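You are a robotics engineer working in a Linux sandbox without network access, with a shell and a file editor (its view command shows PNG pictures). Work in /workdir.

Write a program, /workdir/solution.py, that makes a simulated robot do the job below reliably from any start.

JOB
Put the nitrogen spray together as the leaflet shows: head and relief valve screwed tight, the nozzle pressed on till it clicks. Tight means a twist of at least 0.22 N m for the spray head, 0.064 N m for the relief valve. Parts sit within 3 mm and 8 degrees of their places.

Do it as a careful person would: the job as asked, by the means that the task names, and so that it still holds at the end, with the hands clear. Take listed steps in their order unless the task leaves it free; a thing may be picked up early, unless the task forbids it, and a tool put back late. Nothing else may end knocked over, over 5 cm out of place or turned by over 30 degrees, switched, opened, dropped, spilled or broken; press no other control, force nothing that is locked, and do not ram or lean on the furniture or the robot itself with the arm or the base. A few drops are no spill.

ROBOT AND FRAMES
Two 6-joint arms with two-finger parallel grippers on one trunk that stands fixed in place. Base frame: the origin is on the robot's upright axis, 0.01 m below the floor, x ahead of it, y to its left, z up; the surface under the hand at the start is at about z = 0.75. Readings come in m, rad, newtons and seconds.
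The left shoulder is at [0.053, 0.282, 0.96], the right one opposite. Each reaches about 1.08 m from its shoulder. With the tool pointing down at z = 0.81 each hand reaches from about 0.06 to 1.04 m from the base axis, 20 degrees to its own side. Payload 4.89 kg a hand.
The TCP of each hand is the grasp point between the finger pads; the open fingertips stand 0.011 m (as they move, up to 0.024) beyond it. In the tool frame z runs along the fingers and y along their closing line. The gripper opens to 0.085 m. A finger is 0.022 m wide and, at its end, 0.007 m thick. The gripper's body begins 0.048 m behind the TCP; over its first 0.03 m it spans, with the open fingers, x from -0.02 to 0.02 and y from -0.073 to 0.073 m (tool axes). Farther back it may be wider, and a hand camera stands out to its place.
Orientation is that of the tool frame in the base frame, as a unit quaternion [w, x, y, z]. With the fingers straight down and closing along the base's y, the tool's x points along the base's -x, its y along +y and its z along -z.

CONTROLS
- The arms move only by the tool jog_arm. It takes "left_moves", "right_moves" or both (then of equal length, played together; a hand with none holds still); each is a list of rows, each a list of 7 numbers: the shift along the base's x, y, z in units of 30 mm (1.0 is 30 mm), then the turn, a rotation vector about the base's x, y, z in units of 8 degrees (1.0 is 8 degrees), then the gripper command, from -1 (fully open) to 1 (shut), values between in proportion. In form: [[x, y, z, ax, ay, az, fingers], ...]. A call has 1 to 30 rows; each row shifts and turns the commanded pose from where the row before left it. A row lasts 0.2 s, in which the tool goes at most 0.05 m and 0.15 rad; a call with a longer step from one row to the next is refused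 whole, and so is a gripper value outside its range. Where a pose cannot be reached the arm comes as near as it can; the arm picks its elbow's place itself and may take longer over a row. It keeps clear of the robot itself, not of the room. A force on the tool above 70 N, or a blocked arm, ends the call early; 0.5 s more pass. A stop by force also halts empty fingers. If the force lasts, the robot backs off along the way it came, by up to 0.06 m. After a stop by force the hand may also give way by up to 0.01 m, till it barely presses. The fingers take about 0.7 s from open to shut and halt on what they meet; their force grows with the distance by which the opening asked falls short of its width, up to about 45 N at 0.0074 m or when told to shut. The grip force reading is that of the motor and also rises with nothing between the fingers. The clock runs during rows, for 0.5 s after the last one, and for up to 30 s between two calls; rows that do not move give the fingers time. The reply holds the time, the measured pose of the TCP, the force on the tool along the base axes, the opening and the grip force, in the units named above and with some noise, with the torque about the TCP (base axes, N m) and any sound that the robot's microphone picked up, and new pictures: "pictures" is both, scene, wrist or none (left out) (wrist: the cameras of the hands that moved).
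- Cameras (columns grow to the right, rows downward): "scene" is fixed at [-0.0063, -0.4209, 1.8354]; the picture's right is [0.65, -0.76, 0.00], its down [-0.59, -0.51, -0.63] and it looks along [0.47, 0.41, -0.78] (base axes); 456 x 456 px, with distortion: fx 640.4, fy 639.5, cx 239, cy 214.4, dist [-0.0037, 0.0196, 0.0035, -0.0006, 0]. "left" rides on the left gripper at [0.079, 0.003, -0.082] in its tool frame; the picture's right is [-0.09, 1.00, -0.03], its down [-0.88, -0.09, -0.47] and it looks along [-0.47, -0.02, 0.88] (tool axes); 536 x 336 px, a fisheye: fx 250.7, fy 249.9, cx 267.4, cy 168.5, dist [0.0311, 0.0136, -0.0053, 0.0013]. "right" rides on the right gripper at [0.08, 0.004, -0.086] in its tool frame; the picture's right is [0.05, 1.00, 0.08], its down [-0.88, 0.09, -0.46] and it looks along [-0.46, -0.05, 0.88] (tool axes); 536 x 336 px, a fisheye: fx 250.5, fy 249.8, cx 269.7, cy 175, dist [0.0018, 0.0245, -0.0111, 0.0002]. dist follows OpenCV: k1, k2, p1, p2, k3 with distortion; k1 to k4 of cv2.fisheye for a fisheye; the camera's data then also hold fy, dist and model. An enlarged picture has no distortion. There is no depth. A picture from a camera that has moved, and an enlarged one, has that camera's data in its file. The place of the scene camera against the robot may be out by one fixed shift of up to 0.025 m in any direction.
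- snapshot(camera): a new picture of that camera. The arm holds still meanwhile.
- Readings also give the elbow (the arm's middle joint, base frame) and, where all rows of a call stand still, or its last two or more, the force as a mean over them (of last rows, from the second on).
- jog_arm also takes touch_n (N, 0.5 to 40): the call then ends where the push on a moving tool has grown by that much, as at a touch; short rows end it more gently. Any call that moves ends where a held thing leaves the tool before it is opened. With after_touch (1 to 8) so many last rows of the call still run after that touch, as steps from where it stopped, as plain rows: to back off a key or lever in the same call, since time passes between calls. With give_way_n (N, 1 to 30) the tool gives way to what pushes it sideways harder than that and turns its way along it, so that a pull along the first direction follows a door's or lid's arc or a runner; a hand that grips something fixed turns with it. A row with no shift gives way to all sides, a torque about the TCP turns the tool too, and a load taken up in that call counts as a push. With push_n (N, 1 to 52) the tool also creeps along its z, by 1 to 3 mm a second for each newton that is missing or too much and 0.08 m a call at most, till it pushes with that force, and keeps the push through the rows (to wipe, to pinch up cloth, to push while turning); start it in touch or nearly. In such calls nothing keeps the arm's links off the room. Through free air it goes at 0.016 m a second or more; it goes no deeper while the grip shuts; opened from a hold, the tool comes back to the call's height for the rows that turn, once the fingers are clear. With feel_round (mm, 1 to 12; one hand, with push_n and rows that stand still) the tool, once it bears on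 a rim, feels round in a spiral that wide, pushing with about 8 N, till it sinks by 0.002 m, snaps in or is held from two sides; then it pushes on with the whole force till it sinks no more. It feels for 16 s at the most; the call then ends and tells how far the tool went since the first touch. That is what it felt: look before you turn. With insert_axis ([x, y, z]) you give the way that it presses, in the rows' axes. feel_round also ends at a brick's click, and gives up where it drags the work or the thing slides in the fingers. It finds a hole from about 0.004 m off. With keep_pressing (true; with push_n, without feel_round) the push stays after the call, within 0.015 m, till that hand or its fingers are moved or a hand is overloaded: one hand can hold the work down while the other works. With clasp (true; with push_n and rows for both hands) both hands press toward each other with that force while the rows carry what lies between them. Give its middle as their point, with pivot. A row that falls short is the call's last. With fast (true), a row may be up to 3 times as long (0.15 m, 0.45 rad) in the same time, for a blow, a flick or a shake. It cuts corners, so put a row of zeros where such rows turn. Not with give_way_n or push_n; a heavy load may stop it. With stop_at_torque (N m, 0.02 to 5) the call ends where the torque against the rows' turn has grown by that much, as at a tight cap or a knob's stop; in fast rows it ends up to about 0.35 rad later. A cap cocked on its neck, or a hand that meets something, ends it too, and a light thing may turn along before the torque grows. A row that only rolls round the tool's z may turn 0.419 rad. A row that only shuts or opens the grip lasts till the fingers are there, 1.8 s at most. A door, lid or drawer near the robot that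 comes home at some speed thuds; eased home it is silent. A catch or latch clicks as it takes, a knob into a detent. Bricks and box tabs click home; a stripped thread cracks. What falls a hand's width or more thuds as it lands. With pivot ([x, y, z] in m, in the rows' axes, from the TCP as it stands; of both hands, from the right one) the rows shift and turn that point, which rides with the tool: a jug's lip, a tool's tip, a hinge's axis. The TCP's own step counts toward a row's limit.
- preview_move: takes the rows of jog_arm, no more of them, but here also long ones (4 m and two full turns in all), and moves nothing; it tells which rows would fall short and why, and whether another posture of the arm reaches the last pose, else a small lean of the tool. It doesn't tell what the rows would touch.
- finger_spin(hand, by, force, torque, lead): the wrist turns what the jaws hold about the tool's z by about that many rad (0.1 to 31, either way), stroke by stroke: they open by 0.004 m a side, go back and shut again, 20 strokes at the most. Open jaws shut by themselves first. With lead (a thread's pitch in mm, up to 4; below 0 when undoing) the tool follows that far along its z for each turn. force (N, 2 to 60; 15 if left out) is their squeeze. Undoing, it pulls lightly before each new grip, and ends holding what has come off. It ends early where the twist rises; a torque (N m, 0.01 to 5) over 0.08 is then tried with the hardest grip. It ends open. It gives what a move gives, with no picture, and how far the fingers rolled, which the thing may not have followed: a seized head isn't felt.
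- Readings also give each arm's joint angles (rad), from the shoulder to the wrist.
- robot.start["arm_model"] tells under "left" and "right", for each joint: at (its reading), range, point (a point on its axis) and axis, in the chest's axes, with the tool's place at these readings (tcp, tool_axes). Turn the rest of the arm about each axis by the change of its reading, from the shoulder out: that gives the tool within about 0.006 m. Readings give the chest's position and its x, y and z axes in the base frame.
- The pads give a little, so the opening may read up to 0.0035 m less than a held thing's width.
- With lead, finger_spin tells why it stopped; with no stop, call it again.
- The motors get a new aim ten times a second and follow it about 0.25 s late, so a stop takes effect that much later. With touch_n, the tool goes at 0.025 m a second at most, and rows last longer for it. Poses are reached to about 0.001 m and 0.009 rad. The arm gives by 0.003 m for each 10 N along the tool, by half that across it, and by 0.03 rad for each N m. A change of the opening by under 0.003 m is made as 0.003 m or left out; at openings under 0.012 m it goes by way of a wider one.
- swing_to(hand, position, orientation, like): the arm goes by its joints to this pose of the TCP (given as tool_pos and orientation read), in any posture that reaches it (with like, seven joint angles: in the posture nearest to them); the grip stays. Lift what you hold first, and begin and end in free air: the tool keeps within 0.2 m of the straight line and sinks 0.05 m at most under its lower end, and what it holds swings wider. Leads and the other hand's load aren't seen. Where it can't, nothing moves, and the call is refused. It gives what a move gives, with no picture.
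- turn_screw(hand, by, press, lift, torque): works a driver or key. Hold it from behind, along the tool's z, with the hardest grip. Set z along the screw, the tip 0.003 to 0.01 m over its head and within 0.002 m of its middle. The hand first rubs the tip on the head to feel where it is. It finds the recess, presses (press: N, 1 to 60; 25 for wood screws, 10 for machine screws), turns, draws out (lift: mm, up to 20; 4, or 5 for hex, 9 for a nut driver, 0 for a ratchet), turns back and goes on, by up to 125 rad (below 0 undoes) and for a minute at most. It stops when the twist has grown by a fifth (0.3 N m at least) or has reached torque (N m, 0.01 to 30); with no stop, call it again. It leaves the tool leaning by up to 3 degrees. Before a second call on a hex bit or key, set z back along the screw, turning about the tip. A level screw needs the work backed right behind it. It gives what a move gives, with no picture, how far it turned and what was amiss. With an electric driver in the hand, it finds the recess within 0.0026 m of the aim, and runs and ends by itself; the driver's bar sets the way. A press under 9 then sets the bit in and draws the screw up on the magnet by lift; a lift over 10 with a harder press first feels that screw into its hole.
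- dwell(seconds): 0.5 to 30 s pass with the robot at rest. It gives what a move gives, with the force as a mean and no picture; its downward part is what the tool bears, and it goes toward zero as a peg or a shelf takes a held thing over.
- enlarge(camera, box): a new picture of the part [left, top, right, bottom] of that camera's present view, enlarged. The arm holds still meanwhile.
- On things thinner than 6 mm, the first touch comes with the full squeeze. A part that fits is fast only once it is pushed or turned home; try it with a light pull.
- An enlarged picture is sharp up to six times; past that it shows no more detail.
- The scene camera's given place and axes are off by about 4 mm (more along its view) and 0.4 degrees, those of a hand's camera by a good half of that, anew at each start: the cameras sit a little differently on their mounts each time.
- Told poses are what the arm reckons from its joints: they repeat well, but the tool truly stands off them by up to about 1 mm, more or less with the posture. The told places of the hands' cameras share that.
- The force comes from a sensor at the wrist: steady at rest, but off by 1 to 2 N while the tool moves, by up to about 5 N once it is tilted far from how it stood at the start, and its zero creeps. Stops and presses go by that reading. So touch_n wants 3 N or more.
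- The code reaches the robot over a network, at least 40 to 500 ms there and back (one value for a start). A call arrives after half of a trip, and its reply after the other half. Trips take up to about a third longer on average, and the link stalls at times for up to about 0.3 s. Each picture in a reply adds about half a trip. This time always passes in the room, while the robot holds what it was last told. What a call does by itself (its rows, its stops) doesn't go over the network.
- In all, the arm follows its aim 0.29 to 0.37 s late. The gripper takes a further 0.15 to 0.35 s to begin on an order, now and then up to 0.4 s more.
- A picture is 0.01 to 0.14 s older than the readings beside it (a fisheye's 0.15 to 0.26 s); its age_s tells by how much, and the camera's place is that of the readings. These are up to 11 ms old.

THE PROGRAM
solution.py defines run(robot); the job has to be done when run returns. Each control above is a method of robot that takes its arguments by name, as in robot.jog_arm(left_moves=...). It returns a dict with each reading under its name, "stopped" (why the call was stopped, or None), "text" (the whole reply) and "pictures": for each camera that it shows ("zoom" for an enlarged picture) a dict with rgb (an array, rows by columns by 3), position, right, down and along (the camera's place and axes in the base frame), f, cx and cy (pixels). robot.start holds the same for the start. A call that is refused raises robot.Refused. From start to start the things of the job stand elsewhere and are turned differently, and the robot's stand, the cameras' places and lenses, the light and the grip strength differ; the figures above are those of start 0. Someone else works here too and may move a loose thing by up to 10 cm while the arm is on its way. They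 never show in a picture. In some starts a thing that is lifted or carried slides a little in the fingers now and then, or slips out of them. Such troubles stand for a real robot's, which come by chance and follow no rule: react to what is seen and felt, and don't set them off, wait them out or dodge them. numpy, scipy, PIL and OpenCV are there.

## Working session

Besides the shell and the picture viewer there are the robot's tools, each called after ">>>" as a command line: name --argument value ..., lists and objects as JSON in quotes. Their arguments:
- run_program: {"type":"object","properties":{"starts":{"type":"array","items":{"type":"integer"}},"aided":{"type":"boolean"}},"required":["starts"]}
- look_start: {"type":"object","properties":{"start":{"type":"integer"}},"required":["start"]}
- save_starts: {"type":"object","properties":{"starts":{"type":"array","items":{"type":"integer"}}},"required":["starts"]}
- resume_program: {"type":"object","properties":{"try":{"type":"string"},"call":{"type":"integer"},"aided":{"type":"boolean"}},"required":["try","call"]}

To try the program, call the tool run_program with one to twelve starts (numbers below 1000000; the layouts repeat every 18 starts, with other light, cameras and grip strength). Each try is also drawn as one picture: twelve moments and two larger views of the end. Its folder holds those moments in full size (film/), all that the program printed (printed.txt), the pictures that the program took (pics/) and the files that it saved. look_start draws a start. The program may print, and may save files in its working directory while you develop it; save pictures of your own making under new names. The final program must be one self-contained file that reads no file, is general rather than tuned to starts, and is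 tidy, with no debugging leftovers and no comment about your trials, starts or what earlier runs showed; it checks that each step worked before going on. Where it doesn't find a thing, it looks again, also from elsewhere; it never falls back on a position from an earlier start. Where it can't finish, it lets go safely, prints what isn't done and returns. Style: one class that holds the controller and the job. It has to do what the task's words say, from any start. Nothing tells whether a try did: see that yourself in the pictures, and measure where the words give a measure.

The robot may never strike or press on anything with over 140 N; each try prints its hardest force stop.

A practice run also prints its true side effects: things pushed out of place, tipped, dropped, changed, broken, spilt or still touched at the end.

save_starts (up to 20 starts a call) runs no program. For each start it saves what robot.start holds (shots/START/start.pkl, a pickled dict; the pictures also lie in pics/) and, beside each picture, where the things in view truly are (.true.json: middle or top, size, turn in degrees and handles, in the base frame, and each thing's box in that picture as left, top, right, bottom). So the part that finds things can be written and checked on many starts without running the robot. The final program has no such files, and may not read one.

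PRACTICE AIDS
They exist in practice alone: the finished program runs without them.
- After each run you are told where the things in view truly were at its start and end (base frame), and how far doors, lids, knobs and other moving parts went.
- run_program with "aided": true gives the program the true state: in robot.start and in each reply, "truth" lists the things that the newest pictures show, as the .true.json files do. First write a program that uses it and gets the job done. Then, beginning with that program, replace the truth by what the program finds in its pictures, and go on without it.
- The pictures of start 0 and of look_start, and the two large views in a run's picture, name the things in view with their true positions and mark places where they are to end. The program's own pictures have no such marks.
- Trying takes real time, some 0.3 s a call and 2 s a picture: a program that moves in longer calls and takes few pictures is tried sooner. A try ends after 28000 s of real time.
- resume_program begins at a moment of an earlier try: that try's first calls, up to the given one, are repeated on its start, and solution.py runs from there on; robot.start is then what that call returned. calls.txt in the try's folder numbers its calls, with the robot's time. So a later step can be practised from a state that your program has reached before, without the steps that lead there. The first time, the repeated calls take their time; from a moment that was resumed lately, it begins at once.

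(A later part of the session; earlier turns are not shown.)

>>> run_program --starts '[0,2]' --aided true

```text
start 0: the program crashed; ended at 1404 s after 597 calls; force stops 0; side effects: none; picture: runs/022_start0/film.png
truly, at the start (base frame, m): sealing ring middle [0.613, 0.172, 0.768], turned -94.0 degrees; dip tube middle [0.736, 0.024, 0.765], turned -65.0 degrees; spray head middle [0.711, -0.143, 0.785], turned 67.0 degrees; relief valve middle [0.562, -0.084, 0.766], turned -128.0 degrees; spray nozzle middle [0.539, -0.177, 0.762], turned -11.0 degrees; spray canister middle [0.61, 0.028, 0.818], turned -95.0 degrees; nitrogen spray board middle [0.649, 0.025, 0.804], turned -95.0 degrees
truly, at the end (base frame, m): sealing ring middle [0.615, 0.174, 0.768], turned -93.0 degrees; dip tube middle [0.737, 0.023, 0.765], turned -65.0 degrees; spray head middle [0.711, -0.143, 0.785], turned 67.0 degrees; relief valve middle [0.56, -0.083, 0.766], turned 153.0 degrees; spray nozzle middle [0.539, -0.177, 0.762], turned -11.0 degrees; spray canister middle [0.61, 0.028, 0.818], turned -95.0 degrees; nitrogen spray board middle [0.649, 0.025, 0.804], turned -95.0 degrees; nitrogen spray leaflet middle [0.908, 0.057, 0.876], turned -97.0 degrees; yellow plug middle [0.554, 0.649, 0.756], turned 34.0 degrees; yellow lead middle [0.64, 0.584, 0.756]; black lead middle [0.679, 0.562, 0.753]; yellow plug middle [0.592, 0.701, 0.756], turned 30.0 degrees; red lead middle [0.518, -0.483, 0.753]; black plug middle [0.652, 0.672, 0.756], turned 179.0 degrees; blue lead middle [0.59, -0.515, 0.753]; black plug middle [0.696, 0.658, 0.756], turned -176.0 degrees
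 475 1112s overview 6 50_overview
 482 1130s 51_inspect_ring True m 0.88 alt 0.00 at [0.614 0.173 0.765] ax [-0.01  0.01  1.  ] err [-0.1 0.5 -0.3] tilt 0
 490 1143s 52_pick_ring True left tilt 90 cam -0.0 open 74 m 0.88 moved [-0.1 -0.2 0.0] w 0.0511 0.1
 495 1153s 53_aim_ring ring can [0.98, 1.0, 1.0] [-0.1 -0.0] part [0.0, 0.09] [-0.1 -0.0 0.0] 0.0deg
 498 1166s   touch ring [32.5 -102.5 -103.4]
 500 1169s put down ring [ 0.6425 -0.0744  0.7587]
 507 1191s 54_inspect_ring False m 0.00 alt 0.00 at [ 0.642 -0.074  0.759] ax [ 0. -0.  1.] err [28.5 -247.4 -6.8] tilt 0
 521 1222s overview 6 55_overview
 528 1236s 56_inspect_ring True m 0.92 alt 0.00 at [0.614 0.173 0.766] ax [-0.01  0.    1.  ] err [-0.2 0.3 0.3] tilt 0
 535 1249s 57_pick_ring True left tilt 90 cam -0.0 open 74 m 0.97 moved [-0.1 -0.1 0.0] w 0.0511 0.1
 540 1260s 58_aim_ring ring can [0.96, 1.0, 0.99] [-0.1 -0.2] part [0.0, 0.0] [0.1 -0.2 -0.2] 0.0deg
 543 1276s   touch ring [32.0 -102.5 -103.0]
 545 1279s put down ring [ 0.6419 -0.0745  0.7591]
 552 1298s 59_inspect_ring False m 0.00 alt 0.00 at [ 0.642 -0.074  0.759] ax [-0.   -0.01  1.  ] err [26.9 -247.5 -6.4] tilt 0
 566 1328s overview 6 60_overview
 573 1344s 61_inspect_ring True m 0.94 alt 0.00 at [0.614 0.174 0.766] ax [-0.01  0.    1.  ] err [-0.6 0.5 0.0] tilt 0
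 580 1356s 62_pick_ring True left tilt 90 cam -0.0 open 74 m 0.97 moved [0.1 -0.1 0.0] w 0.0511 0.1
 585 1366s 63_aim_ring ring can [0.97, 1.0, 0.99] [-0.2 0.2] part [0.0, 0.09] [0.0 0.0 0.0] 0.0deg
 588 1382s   touch ring [32.1 -102.4 -103.3]
 590 1385s put down ring [ 0.6417 -0.0742  0.7588]
 597 1404s 64_inspect_ring False m 0.00 alt 0.00 at [ 0.642 -0.074  0.759] ax [0. 0. 1.] err [26.8 -248.2 -6.7] tilt 0
Traceback (most recent call last):
  File "solution.py", line 1281, in run
    for n in ('ring','tube','head'): s.mount(n)
                                     ~~~~~~~^^^
  File "solution.py", line 1278, in mount
    super().mount(n); s.p('MOUNTED',n,mm((s.poses[n]-s.seat(n,'loose'))[:3,3]),'cpu %.0f'%time.process_time()); pickle.dump(s.state(),open('state_%d.pkl'%s.n,'wb'))
    ~~~~~~~~~~~~~^^^
  File "solution.py", line 1204, in mount
    raise RuntimeError(f"the {name} could not be set on its seat")
RuntimeError: the ring could not be set on its seat

start 2: the program crashed; ended at 1379 s after 584 calls; force stops 0; side effects: none; picture: runs/022_start2/film.png
truly, at the start (base frame, m): sealing ring middle [0.76, -0.053, 0.764], turned 87.0 degrees; dip tube middle [0.591, -0.068, 0.759], turned 57.0 degrees; spray head middle [0.632, 0.172, 0.78], turned 5.0 degrees; relief valve middle [0.783, 0.358, 0.755], turned -14.0 degrees; spray nozzle middle [0.844, 0.189, 0.751], turned -120.0 degrees; nitrogen spray leaflet middle [0.448, 0.04, 0.87], turned 87.0 degrees; spray canister middle [0.74, 0.083, 0.811], turned 92.0 degrees
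truly, at the end (base frame, m): sealing ring middle [0.759, -0.051, 0.764], turned 83.0 degrees; dip tube middle [0.592, -0.068, 0.759], turned 57.0 degrees; spray head middle [0.632, 0.172, 0.78], turned 5.0 degrees; relief valve middle [0.783, 0.358, 0.755], turned -14.0 degrees; spray nozzle middle [0.844, 0.189, 0.751], turned -120.0 degrees; spray canister middle [0.74, 0.083, 0.811], turned 92.0 degrees; nitrogen spray board middle [0.703, 0.082, 0.798], turned 92.0 degrees; nitrogen spray leaflet middle [0.448, 0.04, 0.87], turned 87.0 degrees; black lead middle [0.704, -0.476, 0.75]; black plug middle [0.745, -0.58, 0.753], turned 8.0 degrees; black plug middle [0.783, -0.541, 0.753], turned 7.0 degrees; yellow lead middle [0.787, -0.467, 0.75]
[-115.0 110.7 -6.4] tilt 0
 463 1095s overview 6 50_overview
 469 1111s 51_inspect_ring True m 0.98 alt 0.00 at [ 0.76  -0.05   0.762] ax [ 0. -0.  1.] err [0.7 0.6 0.0] tilt 0
 476 1126s 52_pick_ring True right tilt 90 cam -0.0 open 71 m 0.97 moved [-0.1 0.4 0.0] w 0.0481 0.1
 481 1135s 53_aim_ring ring can [0.97, 0.99, 1.0] [-0.1 0.3] part [0.0, 0.0] [0.0 0.0 0.1] 0.0deg
 485 1152s   touch ring [-94.6 -22.8 -97.2]
 487 1156s put down ring [0.6451 0.0608 0.7551]
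 495 1178s 54_inspect_ring False m 0.00 alt 0.00 at [0.645 0.061 0.755] ax [-0.  0.  1.] err [-113.9 110.8 -6.5] tilt 0
 509 1207s overview 6 55_overview
 515 1218s 56_inspect_ring True m 0.94 alt 0.00 at [ 0.759 -0.05   0.762] ax [ 0.   -0.01  1.  ] err [0.5 -0.2 -0.1] tilt 0
 523 1232s 57_pick_ring True right tilt 90 cam -0.0 open 71 m 0.99 moved [0.3 -0.2 0.0] w 0.0481 0.0
 528 1241s 58_aim_ring ring can [0.94, 0.99, 1.0] [0.1 -0.1] part [0.0, 0.0] [0.0 0.0 0.1] 0.0deg
 531 1253s   touch ring [-96.0 -24.0 -97.1]
 533 1257s put down ring [0.6438 0.0595 0.7552]
 540 1276s 59_inspect_ring False m 0.00 alt 0.00 at [0.644 0.06  0.755] ax [-0.  0.  1.] err [-115.2 110.5 -6.4] tilt 0
 554 1306s overview 6 60_overview
 560 1319s 61_inspect_ring True m 0.98 alt 0.00 at [ 0.759 -0.051  0.762] ax [-0.01  0.    1.  ] err [0.1 0.3 0.2] tilt 0
 567 1332s 62_pick_ring True right tilt 90 cam -0.0 open 71 m 0.97 moved [-0.2 0.2 0.0] w 0.0481 0.2
 572 1341s 63_aim_ring ring can [0.95, 0.99, 0.99] [-0.1 0.3] part [0.0, 0.0] [-0.2 0.2 0.1] 0.0deg
 575 1354s   touch ring [-95.9 -24.0 -97.2]
 577 1357s put down ring [0.6438 0.0598 0.7551]
 584 1378s 64_inspect_ring False m 0.00 alt 0.00 at [0.644 0.06  0.755] ax [0. 0. 1.] err [-115.2 110.8 -6.5] tilt 0
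Traceback (most recent call last):
  File "solution.py", line 1281, in run
    for n in ('ring','tube','head'): s.mount(n)
                                     ~~~~~~~^^^
  File "solution.py", line 1278, in mount
    super().mount(n); s.p('MOUNTED',n,mm((s.poses[n]-s.seat(n,'loose'))[:3,3]),'cpu %.0f'%time.process_time()); pickle.dump(s.state(),open('state_%d.pkl'%s.n,'wb'))
    ~~~~~~~~~~~~~^^^
  File "solution.py", line 1204, in mount
    raise RuntimeError(f"the {name} could not be set on its seat")
RuntimeError: the ring could not be set on its seat
```

```bash
cd /workdir && ls dev && wc -l dev/m*.py dev/dbg.py && cat dev/mk.sh && cat dev/m0.py
```

```text
H.pkl
cal.pkl
dbg.py
m0.py
m1.py
m2.py
m3.py
m4.py
mk.sh
o.sh
off.py
old
pose.pkl
pose_true.pkl
show.py
tile.py
  237 dev/m0.py
  269 dev/m1.py
  241 dev/m2.py
  208 dev/m3.py
  257 dev/m4.py
   66 dev/dbg.py
 1278 total
#!/bin/bash
cd /workdir; cat dev/m[0-8].py dev/dbg.py - > solution.py; python3 -m py_compile solution.py
"""Assembles the nitrogen spray: sealing ring, dip tube, head, relief valve, nozzle."""

import heapq
import itertools
from types import SimpleNamespace as Record

import cv2
import numpy as np
from numpy import pi, radians
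from numpy.linalg import inv
from scipy import ndimage
from scipy.optimize import least_squares
from scipy.spatial import ConvexHull, KDTree
from scipy.spatial.transform import Rotation

X, Y, Z = np.eye(3)
HANDS = ("left", "right")
OTHER = {"left": "right", "right": "left"}
WIDE_OPEN = 0.085
HALF_FINGER = 0.011
LEAFLET_WIDTH, LEAFLET_HEIGHT = 0.42, 0.265
GOOD_MATCH = 0.42  # share of a thing's outline that has to lie on edges of the pictures

# Motions that a fit may use: rows of a shift and a turn, in base axes.
ANY_WAY = np.eye(6)
SHIFT, SLIDE, SLIDE_AND_TURN, UPRIGHT = (ANY_WAY[rows] for rows in ([0, 1, 2], [0, 1], [0, 1, 5], [0, 1, 2, 5]))


def norm(v):
    return np.sqrt(dot(v, v))


def dot(a, b):
    return np.einsum("...i,...i", a, b)


def unit(v):
    return v / np.maximum(norm(v), 1e-12)[..., None]


def heading(angle):
    return np.stack([np.cos(angle), np.sin(angle), np.zeros_like(angle, float)], axis=-1)


def angles(count):
    return np.arange(count) * 2 * pi / count


def bearing(v):
    return np.arctan2(v[..., 1], v[..., 0])


def wrap(angle):
    return (angle + pi) % (2 * pi) - pi


def directions(count, rises):
    """Straight up, and count directions all round for each angle over the horizon, in degrees."""
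    return np.vstack([Z, *[np.cos(rise) * heading(angles(count)) + np.sin(rise) * Z for rise in radians(rises)]])


def turned(vector):
    return Rotation.from_rotvec(vector).as_matrix()


def turn_between(a, b):
    """Rotation vector, in base axes, that takes pose a to pose b."""
    return Rotation.from_matrix(b[..., :3, :3] @ np.swapaxes(a[..., :3, :3], -1, -2)).as_rotvec()


def pose_of(place=np.zeros(3), axes=np.eye(3)):
    """4 x 4 pose, or a stack of them."""
    place = np.asarray(place, float)
    pose = np.zeros(np.broadcast_shapes(place.shape[:-1], axes.shape[:-2]) + (4, 4))
    pose[..., :3, :3], pose[..., :3, 3], pose[..., 3, 3] = axes, place, 1
    return pose


def camera_pose(picture):
    return pose_of(picture["position"], np.array([picture[axis] for axis in ("right", "down", "along")]).T)


def axes_of(z, x):
    """Axes with the given z, and x as near to the given x as may be."""
    z, x = np.broadcast_arrays(unit(z), x)
    y = unit(np.cross(z, x))
    return np.stack([np.cross(y, z), y, z], axis=-1)


def shifted(pose, shift):
    return pose_of(pose[..., :3, 3] + shift, pose[..., :3, :3])


def spun(pose, angle):
    """The pose turned about its own z."""
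    return pose @ pose_of(axes=turned(np.multiply.outer(angle, Z)))


def placed(pose, points):
    """A point, or rows of points, of the pose's frame in the base frame."""
    if np.ndim(points) == 1:
        return pose[..., :3, :3] @ points + pose[..., :3, 3]
    return points @ np.swapaxes(pose[..., :3, :3], -1, -2) + pose[..., None, :3, 3]


def grid(low, high, step):
    return np.stack(np.meshgrid(*[np.arange(a, b, step) for a, b in zip(low, high)], indexing="ij"), axis=-1)


def cylinder_gap(points, start, end, radius):
    """Signed distance of points from a flat-ended cylinder."""
    length, off = norm(end - start), points - (start + end) / 2
    along = off @ (end - start) / length
    out = np.sqrt(np.abs(dot(off, off) - along ** 2)) - radius
    along = np.abs(along) - length / 2
    return np.where((out > 0) & (along > 0), np.sqrt(out ** 2 + along ** 2), np.maximum(out, along))


def hidden_by(faces, eye, points):
    """Whether a convex body lies between the eye and each point."""
    a, b = faces[:, :3] @ eye + faces[:, 3] - 0.0003, points @ faces[:, :3].T + faces[:, 3] - 0.0003
    share = a / (a - b + 1e-12)
    return np.where(b < a, share, 0).max(axis=1) < np.minimum(np.where(b > a, share, 1).min(axis=1), 1)


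def sample(image, pixels):
    return cv2.remap(image, np.float32(pixels), None, cv2.INTER_LINEAR, borderMode=cv2.BORDER_REPLICATE)


def finger_length(opening):
    """How far the fingertips stand beyond the TCP."""
    return np.interp(opening, [0, 0.008, 0.02, 0.04, 0.06, 0.085], [0.0238, 0.0242, 0.0239, 0.0223, 0.0187, 0.0106])


def hand_spheres(opening):
    """Gripper and camera as rows of x, y, z, radius in the tool frame; the first 24 are the pads."""
    half, tip = opening / 2, finger_length(opening)
    swing = np.interp(opening, [0, WIDE_OPEN], [0.68, -0.12])
    knuckle = np.array([0.0306 + 0.0317 * np.cos(swing), -0.084 + 0.0317 * np.sin(swing)])
    outer, inner = np.array([half + 0.0253, tip - 0.051]), np.array([half + 0.0078, tip - 0.045])
    quarter = [(x, half + 0.0035, tip - back, 0.0037) for x in (0.0025, 0.0078) for back in (0.0035, 0.010)]
    quarter += [(0.006, half + r, tip - back, r) for back, r in ((0.018, 0.0055), (0.029, 0.0065))]
    quarter += [(0.006, *p, 0.008) for p in np.linspace(outer, knuckle, 4)]
    quarter += [(0.012, *p, 0.008) for p in np.linspace(inner, (0.0127, -0.077), 4)[:3]]
    spheres = [(i * x, j * y, z, r) for x, y, z, r in quarter for i in (1, -1) for j in (1, -1)]
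    spheres += [(0, y, -0.085, 0.029) for y in (0.017, -0.017)]
    spheres += [(0, 0, -0.104, 0.042), (0, 0, -0.13, 0.043), (-0.036, 0, -0.125, 0.02)]
    spheres += [(0.055, 0, -0.112, 0.017), (0.085, 0, -0.096, 0.025)]
    return np.array(spheres)


def hand_boxes(opening):
    """Corners of boxes, in the tool frame, that cover the gripper in a picture."""
    half, tip = 500 * opening, 1000 * finger_length(opening)
    boxes = [box((-42, 42), (-45, 45), (-140, -78)), box((-21, 21), (-45, 45), (-80, -62))]
    for side in (1, -1):
        boxes += [np.vstack([box((-11.5, 11.5), (side * (half - 0.3), side * (half + thick)), (z,))
                             for z, thick in ((tip + 0.5, 8), (tip - 45, 17))]),
                  box((-21, 21), (side * (half + 1), side * (half + 45)), (-85, tip - 37))]
    return boxes


def lathe(*profile, foot=(0, 0, 0), axis=Z):
    """Points of a round body, from (radius, height) pairs; all in mm."""
    around = heading(angles(48)) @ axes_of(axis, Y).T
    return np.vstack([foot + radius * around + height * axis for radius, height in profile]) / 1000


def box(xs, ys, zs):
    return np.array(list(itertools.product(xs, ys, zs))) / 1000


def piece(points, tint=None, outlined=True):
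    """A convex piece of a thing, the colour that sets it off from its ground, and whether its outline shows."""
    solid = np.ptp(points, axis=0).min() > 0
    faces = np.unique(ConvexHull(points).equations.round(6), axis=0) if solid else None
    return Record(points=points, faces=faces, tint=tint, outlined=outlined)


def post(radius, low, high, x=0, y=0):
    return (x, y, low), (x, y, high), radius


# The things at full size, in mm, each upright on its own origin.
#   pieces: what the cameras see; bulk: cylinders to keep clear of; middle: height of its coloured part's middle;
#   span: its largest extent; handles: width and lowest fingertip height of each place to grip it by;
#   rests: rises of its axis, in degrees, at which it can be put down;
#   seat: the thing it goes on, the place there, and the heights at which it is clear above the seat,
#   is about to enter it, rests on it loosely and is home.
THINGS = {
    "board": Record(
        pieces=[piece(box((-250, 250), (-110, 110), (0,)), "board")],
        bulk=[post(19, 0, 106, -130, 40), post(3.5, 0, 12, 190, -50), ((-145, -82, -6), (-145, -18, -6), 12)],
        middle=0),
    "canister": Record(
        pieces=[piece(lathe((10.9, 121)), "dark"), piece(lathe((18, 104), (18, 120.6)), outlined=False),
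                piece(lathe((29, 0), (29, 101), (26, 104)), outlined=False)],
        bulk=[post(34, 0, 9), post(29.5, 0, 103), post(18, 103, 121)],
        middle=121, span=60),
    "ring": Record(
        pieces=[piece(lathe((27, 0.2), (27.5, 0.7), (27.5, 4.3), (27, 4.8)), "red")],
        bulk=[post(27.5, 0, 5)],
        middle=2.5, span=55, handles=[(55, 0)], rests=[90],
        seat=Record(on="canister", x=0, clear=133, mouth=121, loose=105, home=105)),
    "tube": Record(
        pieces=[piece(lathe((1.7, 0), (2.8, 1), (2.8, 89)), "brass"),
                piece(lathe((6.25, 100.7), (6.25, 115.5)), "brass"),
                piece(lathe((14.8, 98), (14.8, 100.7))), piece(lathe((8.5, 89), (10.35, 91), (10.35, 98)))],
        bulk=[post(2.8, 0, 89), post(10.4, 89, 98), post(14.8, 98, 100.7), post(6.25, 100.7, 116)],
        middle=65, span=116, handles=[(12.5, 102.5), (5.6, 63), (5.6, 40), (5.6, 17)], rests=[7],
        seat=Record(on="canister", x=0, clear=135, mouth=32, loose=23, home=23)),
    "head": Record(
        pieces=[piece(lathe((28.2, 0), (28.2, 31.3), (26.7, 32.8)), "dark"),
                piece(box((-26, 26), (-7.8, 7.8), (33.2, 45.4))),
                piece(lathe((2.9, 45.8), (2.9, 53.3), (2, 54.3), foot=(-18, 0, 0)), "brass"),
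                piece(lathe((2.9, 45.8), (2.9, 54.1), (2, 55.1), foot=(18, 0, 0))),
                piece(np.vstack([box((-4.5, 4.5), (7,), (41.7, 42.3)), box((-4.5, 4.5), (37.1,), (51.6, 52.2))]))],
        bulk=[post(28, 0, 33), ((-26, 0, 38), (26, 0, 38), 9), post(3, 45, 55, -18), post(3, 45, 55, 18),
              ((-2.5, 7, 40), (-2.5, 38, 50), 2.3), ((2.5, 7, 40), (2.5, 38, 50), 2.3)],
        middle=18, span=75, handles=[(56, 9)], rests=[90, 0],
        seat=Record(on="canister", x=0, clear=150, mouth=124, loose=115.4, home=110)),
    "valve": Record(
        pieces=[piece(lathe((8.6, 0), (9.3, 0.7), (9.1, 10), (8.8, 18.8), (5.5, 20.8), (0, 22.3)), "brass"),
                piece(lathe((3.2, -0.35)))],
        bulk=[post(9, 0, 22)],
        middle=10.5, span=24, handles=[(18, 2)], rests=[0, 90],
        seat=Record(on="head", x=-18, clear=65, mouth=54.3, loose=51.8, home=45.5)),
    "nozzle": Record(
        pieces=[piece(lathe((5.7, 0), (6.3, 0.6), (6.3, 17.6), (3, 21.8)), "blue"),
                piece(lathe((1.4, 20), (1.4, 30))),
                piece(lathe((1.4, 2), (1.4, 34), foot=(3.9, 0, 35.2), axis=np.array([0.948, 0, 0.317])))],
        bulk=[post(6.3, 0, 20), post(1.5, 20, 34), ((1, 0, 34), (37, 0, 46), 1.5)],
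        middle=10, span=55, handles=[(12.6, 2)], rests=[0, 90],
        seat=Record(on="head", x=18, clear=66, mouth=55.1, loose=50, home=45.5)),
}
```

```bash
cd /workdir && cat dev/m1.py
```

```text
class SprayAssembly:
    """Controls both arms and their cameras, and does the job."""

    def __init__(self, robot):
        self.robot = robot
        self.reading = dict(robot.start)
        self.random = np.random.default_rng(0)
        self.arms = {hand: self.measure_arm(hand) for hand in HANDS}
        self.scale = 0.96  # size of the things against THINGS, till it is measured
        self.poses = {"board": pose_of(0.77 * Z)}
        self.leaflet = np.array([[-1, 0, 0, -0.33], [0, 0, 1, 1.02]])  # till it is found, all room over the table
        self.solids = {}
        self.shapes = {name: thing.pieces for name, thing in THINGS.items()}
        self.fitted = {}  # poses of the parts on the canister, in its frame
        self.sounds = ""

    # ---------------------------------------------------------------- what stands where

    def metres(self, millimetres):
        return np.multiply(millimetres, self.scale / 1000)

    @property
    def floor(self):
        return self.poses["board"][2, 3]

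    def middle(self, name, pose):
        return placed(pose, self.metres(THINGS[name].middle * Z))

    def note(self, name, pose):
        self.poses[name] = pose
        self.solids[name] = [(*placed(pose, self.metres([start, end])), self.metres(radius))
                             for start, end, radius in THINGS[name].bulk]
        if name == "canister":
            for part, place in self.fitted.items():
                self.note(part, pose @ place)

    def count_as_fitted(self, name, fitted=True):
        """Makes the part one with the canister, for the cameras too, or loose again."""
        self.fitted[name] = inv(self.poses["canister"]) @ self.poses[name]
        if not fitted:
            del self.fitted[name]
        self.shapes["canister"] = THINGS["canister"].pieces + [
            piece(placed(place, self.scale * each.points) / self.scale, each.tint)
            for part, place in self.fitted.items() for each in THINGS[part].pieces if each.faces is not None]

    def spheres(self, name, pose):
        """The thing as rows of x, y, z, radius."""
        rows = []
        for start, end, radius in THINGS[name].bulk:
            size = min(radius, norm(np.subtract(end, start)) / 2)
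            inset = size * unit(np.subtract(end, start))
            points = np.linspace(start + inset, end - inset, 2 if size < radius else 6)
            points = points[:, None] + (radius - size) * heading(angles(8 if size < radius else 1))
            rows.append(np.insert(placed(pose, self.metres(points.reshape(-1, 3))), 3, self.metres(size), axis=1))
        return np.vstack(rows)

    def height(self, points):
        """Distance of points from the board and the table."""
        local = placed(inv(self.poses["board"]), points)
        out, up = norm(np.maximum(abs(local[..., :2]) - self.metres([250, 110]), 0)), local[..., 2]
        return np.where(out > 0, np.minimum(np.hypot(out, np.maximum(up, 0)), up + self.metres(8)), up)

    def gap(self, points, ignore=()):
        """Distance of points from the things that stand on the table."""
        gap = (points @ self.leaflet[:, :3].T - self.leaflet[:, 3]).max(axis=-1)
        for name, cylinders in self.solids.items():
            for cylinder in cylinders if name not in ignore else ():
                gap = np.minimum(gap, cylinder_gap(points, *cylinder))
        return gap

    # ---------------------------------------------------------------- arms

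    def measure_arm(self, hand):
        model, picture = self.reading["arm_model"][hand], self.reading["pictures"][hand]
        base, shoulder, _, elbow, forearm_end, knuckle, _ = np.array(model["point"])
        across = np.array(model["axis"][1])
        tcp, along = np.array(model["tcp"]), np.array(model["tool_axes"][2])
        return Record(
            base=base + self.reading["chest position"], offset=(knuckle - base) @ across,
            upper=norm(np.cross(elbow - shoulder, across)), fore=norm(np.cross(forearm_end - elbow, across)),
            link=norm(np.cross(tcp - knuckle, along)), length=(tcp - knuckle) @ along,
            opening=WIDE_OPEN, held=None, hold=None,
            lens=picture, mount=inv(self.tool(hand)) @ camera_pose(picture), correction=np.eye(4), white=np.ones(3))

    def tool(self, hand):
        w, x, y, z = self.reading[f"{hand}_orientation"]
        return pose_of(self.reading[f"{hand}_tool_pos"], Rotation.from_quat([x, y, z, w]).as_matrix())

    def width(self, hand):
        return self.reading[f"{hand}_gripper_width"]

    def nearer_first(self, point):
        return sorted(HANDS, key=lambda hand: norm(point - self.arms[hand].base))

    def posture(self, hand, poses):
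        """For a stack of tool poses: the angle left to the nearest limit, the joints, and the arm as spheres."""
        arm = self.arms[hand]
        side = np.sign(arm.offset)
        x, z = poses[:, :3, 0], poses[:, :3, 2]
        centre = poses[:, :3, 3] - arm.length * z
        off = centre - arm.base
        pan = bearing(off) - np.arcsin(np.clip(arm.offset / norm(off[:, :2]), -1, 1))
        ahead, inward = heading(pan), side * heading(pan + pi / 2)
        link = side * unit(np.cross(z, inward))
        knuckle = centre - arm.link * link
        out, up = dot(knuckle - arm.base, ahead), knuckle[:, 2] - arm.base[2]
        fold = np.arccos(np.clip((out ** 2 + up ** 2 - arm.upper ** 2 - arm.fore ** 2)
                                 / (2 * arm.upper * arm.fore), -1, 1))
        lean = np.arctan2(out, up) - np.arctan2(arm.fore * np.sin(fold), arm.upper + arm.fore * np.cos(fold))
        nod = lean + fold + np.arctan2(link[:, 2], dot(link, ahead))
        bend = np.arccos(np.clip(dot(z, inward), -1, 1))
        roll = np.arctan2(dot(np.cross(x, link), z), -dot(x, link))
        slack = np.min([fold - 0.22, 2.6 - fold, 4.55 - nod, 5 * (out - 0.15), np.sin(bend) - 0.3, 2.96 - abs(roll)], 0)

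        elbow = arm.base + arm.upper * (np.sin(lean)[:, None] * ahead + np.cos(lean)[:, None] * Z)
        wide = abs(arm.offset) * inward
        links = [(arm.base + wide, elbow + wide, 0.066, 9), (elbow + 1.25 * wide, elbow, 0.078, 4),
                 (elbow, knuckle - wide, 0.056, 10), (knuckle - 1.2 * wide, knuckle, 0.054, 5),
                 (knuckle - 0.025 * link, centre, 0.054, 4), (centre - 0.025 * z, centre + 0.085 * z, 0.05, 4)]
        points = np.concatenate([np.linspace(a, b, count, axis=1) for a, b, _, count in links], axis=1)
        radii = np.concatenate([[radius] * count for *_, radius, count in links])
        return Record(slack=slack, joints=np.stack([pan, lean, fold, nod, bend, roll], axis=-1), roll=roll,
                      points=points, radii=radii)

    def arm_gap(self, hand, points):
        """Distance of points from an arm as it stands."""
        pose, spheres = self.tool(hand), hand_spheres(self.width(hand))
        arm = self.posture(hand, pose[None])
        centres = np.vstack([arm.points[0], placed(pose, spheres[:, :3])])
        square = dot(points, points)[..., None] - 2 * points @ centres.T + dot(centres, centres)
        return (np.sqrt(np.abs(square)) - np.append(arm.radii, spheres[:, 3])).min(axis=-1)

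    def clearance(self, hand, poses, slack=0.0):
        """Free room round arm, hand and load at each pose of a journey; -1 where it is out of reach."""
        arm, spheres = self.arms[hand], hand_spheres(self.width(hand))
        if arm.held:
            spheres = np.vstack([spheres, self.spheres(arm.held, inv(arm.hold))])
        body = self.posture(hand, poses)
        points = np.concatenate([placed(poses, spheres[:, :3]), body.points], axis=1)
        gap = np.min([self.gap(points, [arm.held]), self.height(points), self.arm_gap(OTHER[hand], points) - 0.02], 0)
        return np.where(body.slack > slack, (gap - np.append(spheres[:, 3], body.radii)).min(axis=1), -1)

    def elbow_room(self, hand, poses, opening, ignore=()):
        """Room to spare at each working pose, where the pads may come close to things; below 0 if there is none."""
        spheres, body = hand_spheres(opening), self.posture(hand, poses)
        points = np.concatenate([placed(poses, spheres[:, :3]), body.points], axis=1)
        radii = np.append(spheres[:, 3], body.radii)
        pad = np.arange(len(radii)) < 24
        gap = np.minimum(self.gap(points, ignore), self.height(points) + 0.003 * pad) - radii
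        spare = np.where(pad, 4 * (gap + 0.001), gap - np.where(radii > 0.01, 0.01, 0.002))
        return np.where(body.slack > 0.06, spare.min(axis=1), -1)

    def effort(self, hand, poses):
        """A measure of how far the arm has to move to each pose."""
        joints = self.posture(hand, np.array([self.tool(hand), *poses])).joints
        return abs(joints[1:] - joints[0]) @ [0.5, 0.3, 0.2, 0.15, 0.25, 0.25]

    def line(self, hand, start, end, step=0.012):
        """Poses along a straight line, rolling the way round that the wrist allows."""
        a, b = start[:3, 2], end[:3, 2]
        swing = unit(np.cross(a, b)) * np.arctan2(norm(np.cross(a, b)), a @ b)
        rest = (turned(swing) @ start[:3, :3]).T @ end[:3, :3]
        wrist = np.diff(self.posture(hand, np.array([start, end])).roll)[0]
        roll = wrist + wrap(bearing(rest[:, 0]) - wrist)
        shift = end[:3, 3] - start[:3, 3]
        count = int(max(norm(shift), 0.22 * np.hypot(norm(swing), roll)) / step) + 1
        share = np.linspace(0, 1, count + 1)[:, None]
        return spun(pose_of(start[:3, 3] + share * shift, turned(share * swing) @ start[:3, :3]), share[:, 0] * roll)

    def route(self, hand, goal):
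        """Corners of a free way to the goal, or None."""
        ends, base = np.array([self.tool(hand), goal]), self.arms[hand].base
        slack = min(self.posture(hand, ends).slack[0] - 0.02, 0)
        room = self.clearance(hand, ends, slack)
        if room[1] < 0.003:
            return None
        nodes = []
        for end in ends:
            nodes += [shifted(end, -0.05 * end[:3, 2])]
            for lift, pull in ((0.04, 0), (0.09, 0), (0.15, 0), (0.22, 0), (0.09, 0.08), (0.2, 0.1), (0.3, 0.2)):
                nodes += list(pose_of(end[:3, 3] + lift * Z + pull * unit(base - end[:3, 3]), ends[:, :3, :3]))
        for _ in range(30):
            place = ends[self.random.integers(2), :3, 3] + self.random.uniform([-0.25, -0.25, 0], [0.1, 0.25, 0.3])
            nodes += [pose_of(place, axes_of(-Z, heading(self.random.uniform(-pi, pi))))]
        nodes = np.array(nodes)
        nodes = np.concatenate([ends, nodes[self.clearance(hand, nodes) > 0.02]])
        cost = norm(nodes[:, None, :3, 3] - nodes[:, :3, 3]) + 0.03
        cost += 0.1 * np.array([norm(turn_between(node, nodes)) for node in nodes])
        queue, done = [(0, 0, [0])], set()
        while queue:
            _, spent, way = heapq.heappop(queue)
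            if way[-1] in done:
                continue
            if len(way) > 1:
                poses = self.line(hand, nodes[way[-2]], nodes[way[-1]])
                from_ends = norm(poses[:, None, :3, 3] - ends[:, :3, 3])
                need = np.minimum((room - 0.002 + 0.1 * from_ends).min(axis=1), 0.018)
                if any((self.clearance(hand, poses[::skip], slack) < need[::skip]).any() for skip in (4, 1)):
                    continue
            if way[-1] == 1:
                return nodes[way[1:]]
            done.add(way[-1])
            for k in set(range(len(nodes))) - done:
                further = spent + cost[way[-1], k]
                heapq.heappush(queue, (further + cost[k, 1], further, way + [k]))
        return None

    def call(self, control, **arguments):
        reply = getattr(self.robot, control)(**arguments)
        self.reading.update(reply)
        self.sounds += "".join(line for line in reply["text"].splitlines() if line.startswith("heard"))
        return reply

    def follow(self, hand, poses, rest=1, **options):
        """Jogs through the poses, then stands still for some rows; returns why it stopped early, or ""."""
        poses = [self.tool(hand), *poses]
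        poses = np.array(poses + poses[-1:] * rest)
        rows = np.column_stack([np.diff(poses[:, :3, 3], axis=0) / 0.03,
                                turn_between(poses[:-1], poses[1:]) / radians(8),
                                np.full(len(poses) - 1, 1 - 2 * self.arms[hand].opening / WIDE_OPEN)])
        for batch in np.array_split(rows, -(-len(rows) // 30)):
            stopped = self.call("jog_arm", **{f"{hand}_moves": batch.tolist()}, **options)["stopped"]
            if stopped:
                return stopped
        return ""

    def move(self, hand, *corners, step=0.03, **options):
        """Straight lines from corner to corner."""
        corners = [self.tool(hand), *corners]
        poses = np.concatenate([self.line(hand, a, b, step) for a, b in zip(corners, corners[1:])])
        return self.follow(hand, poses[1:], **options)

    def rise(self, hand, by, **options):
        return self.move(hand, shifted(self.tool(hand), by * Z), **{"step": 0.012, **options})

    def settle(self, hand, goal, within=0.0005):
        for _ in range(6):
            if norm((self.tool(hand) - goal)[:3, 3] * [1, 1, 0.6]) < within:
                break
            self.move(hand, goal, step=0.008)

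    def travel(self, hand, goal, **options):
        """Goes to the goal by a free way; tells whether it got there."""
        corners = self.route(hand, goal)
        return (corners is not None and not self.move(hand, *corners, **options)
                and norm((self.tool(hand) - goal)[:3, 3]) < 0.015)

    def go_to_best(self, hand, poses, cost):
        """Travels to the cheapest of the poses that is free; returns its index, or None."""
        order, tries = np.argsort(cost), 0
        for first in range(0, len(order), 30):
            batch = order[first:first + 30]
            for index in batch[self.clearance(hand, poses[batch]) > 0.025][:1]:
                if self.travel(hand, poses[index], rest=5):
                    return index
                tries += 1
                if tries == 4:
                    return None
        return None

    def grip(self, hand, opening):
        self.arms[hand].opening = float(np.clip(opening, 0, WIDE_OPEN))
        self.follow(hand, [])
        return self.width(hand)

    def park(self, hand):
        goal = pose_of([0.55, 0.55 * np.sign(self.arms[hand].base[1]), 1.12], axes_of(-Z, -X))
        return norm((self.tool(hand) - goal)[:3, 3]) < 0.02 or self.travel(hand, goal)
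```

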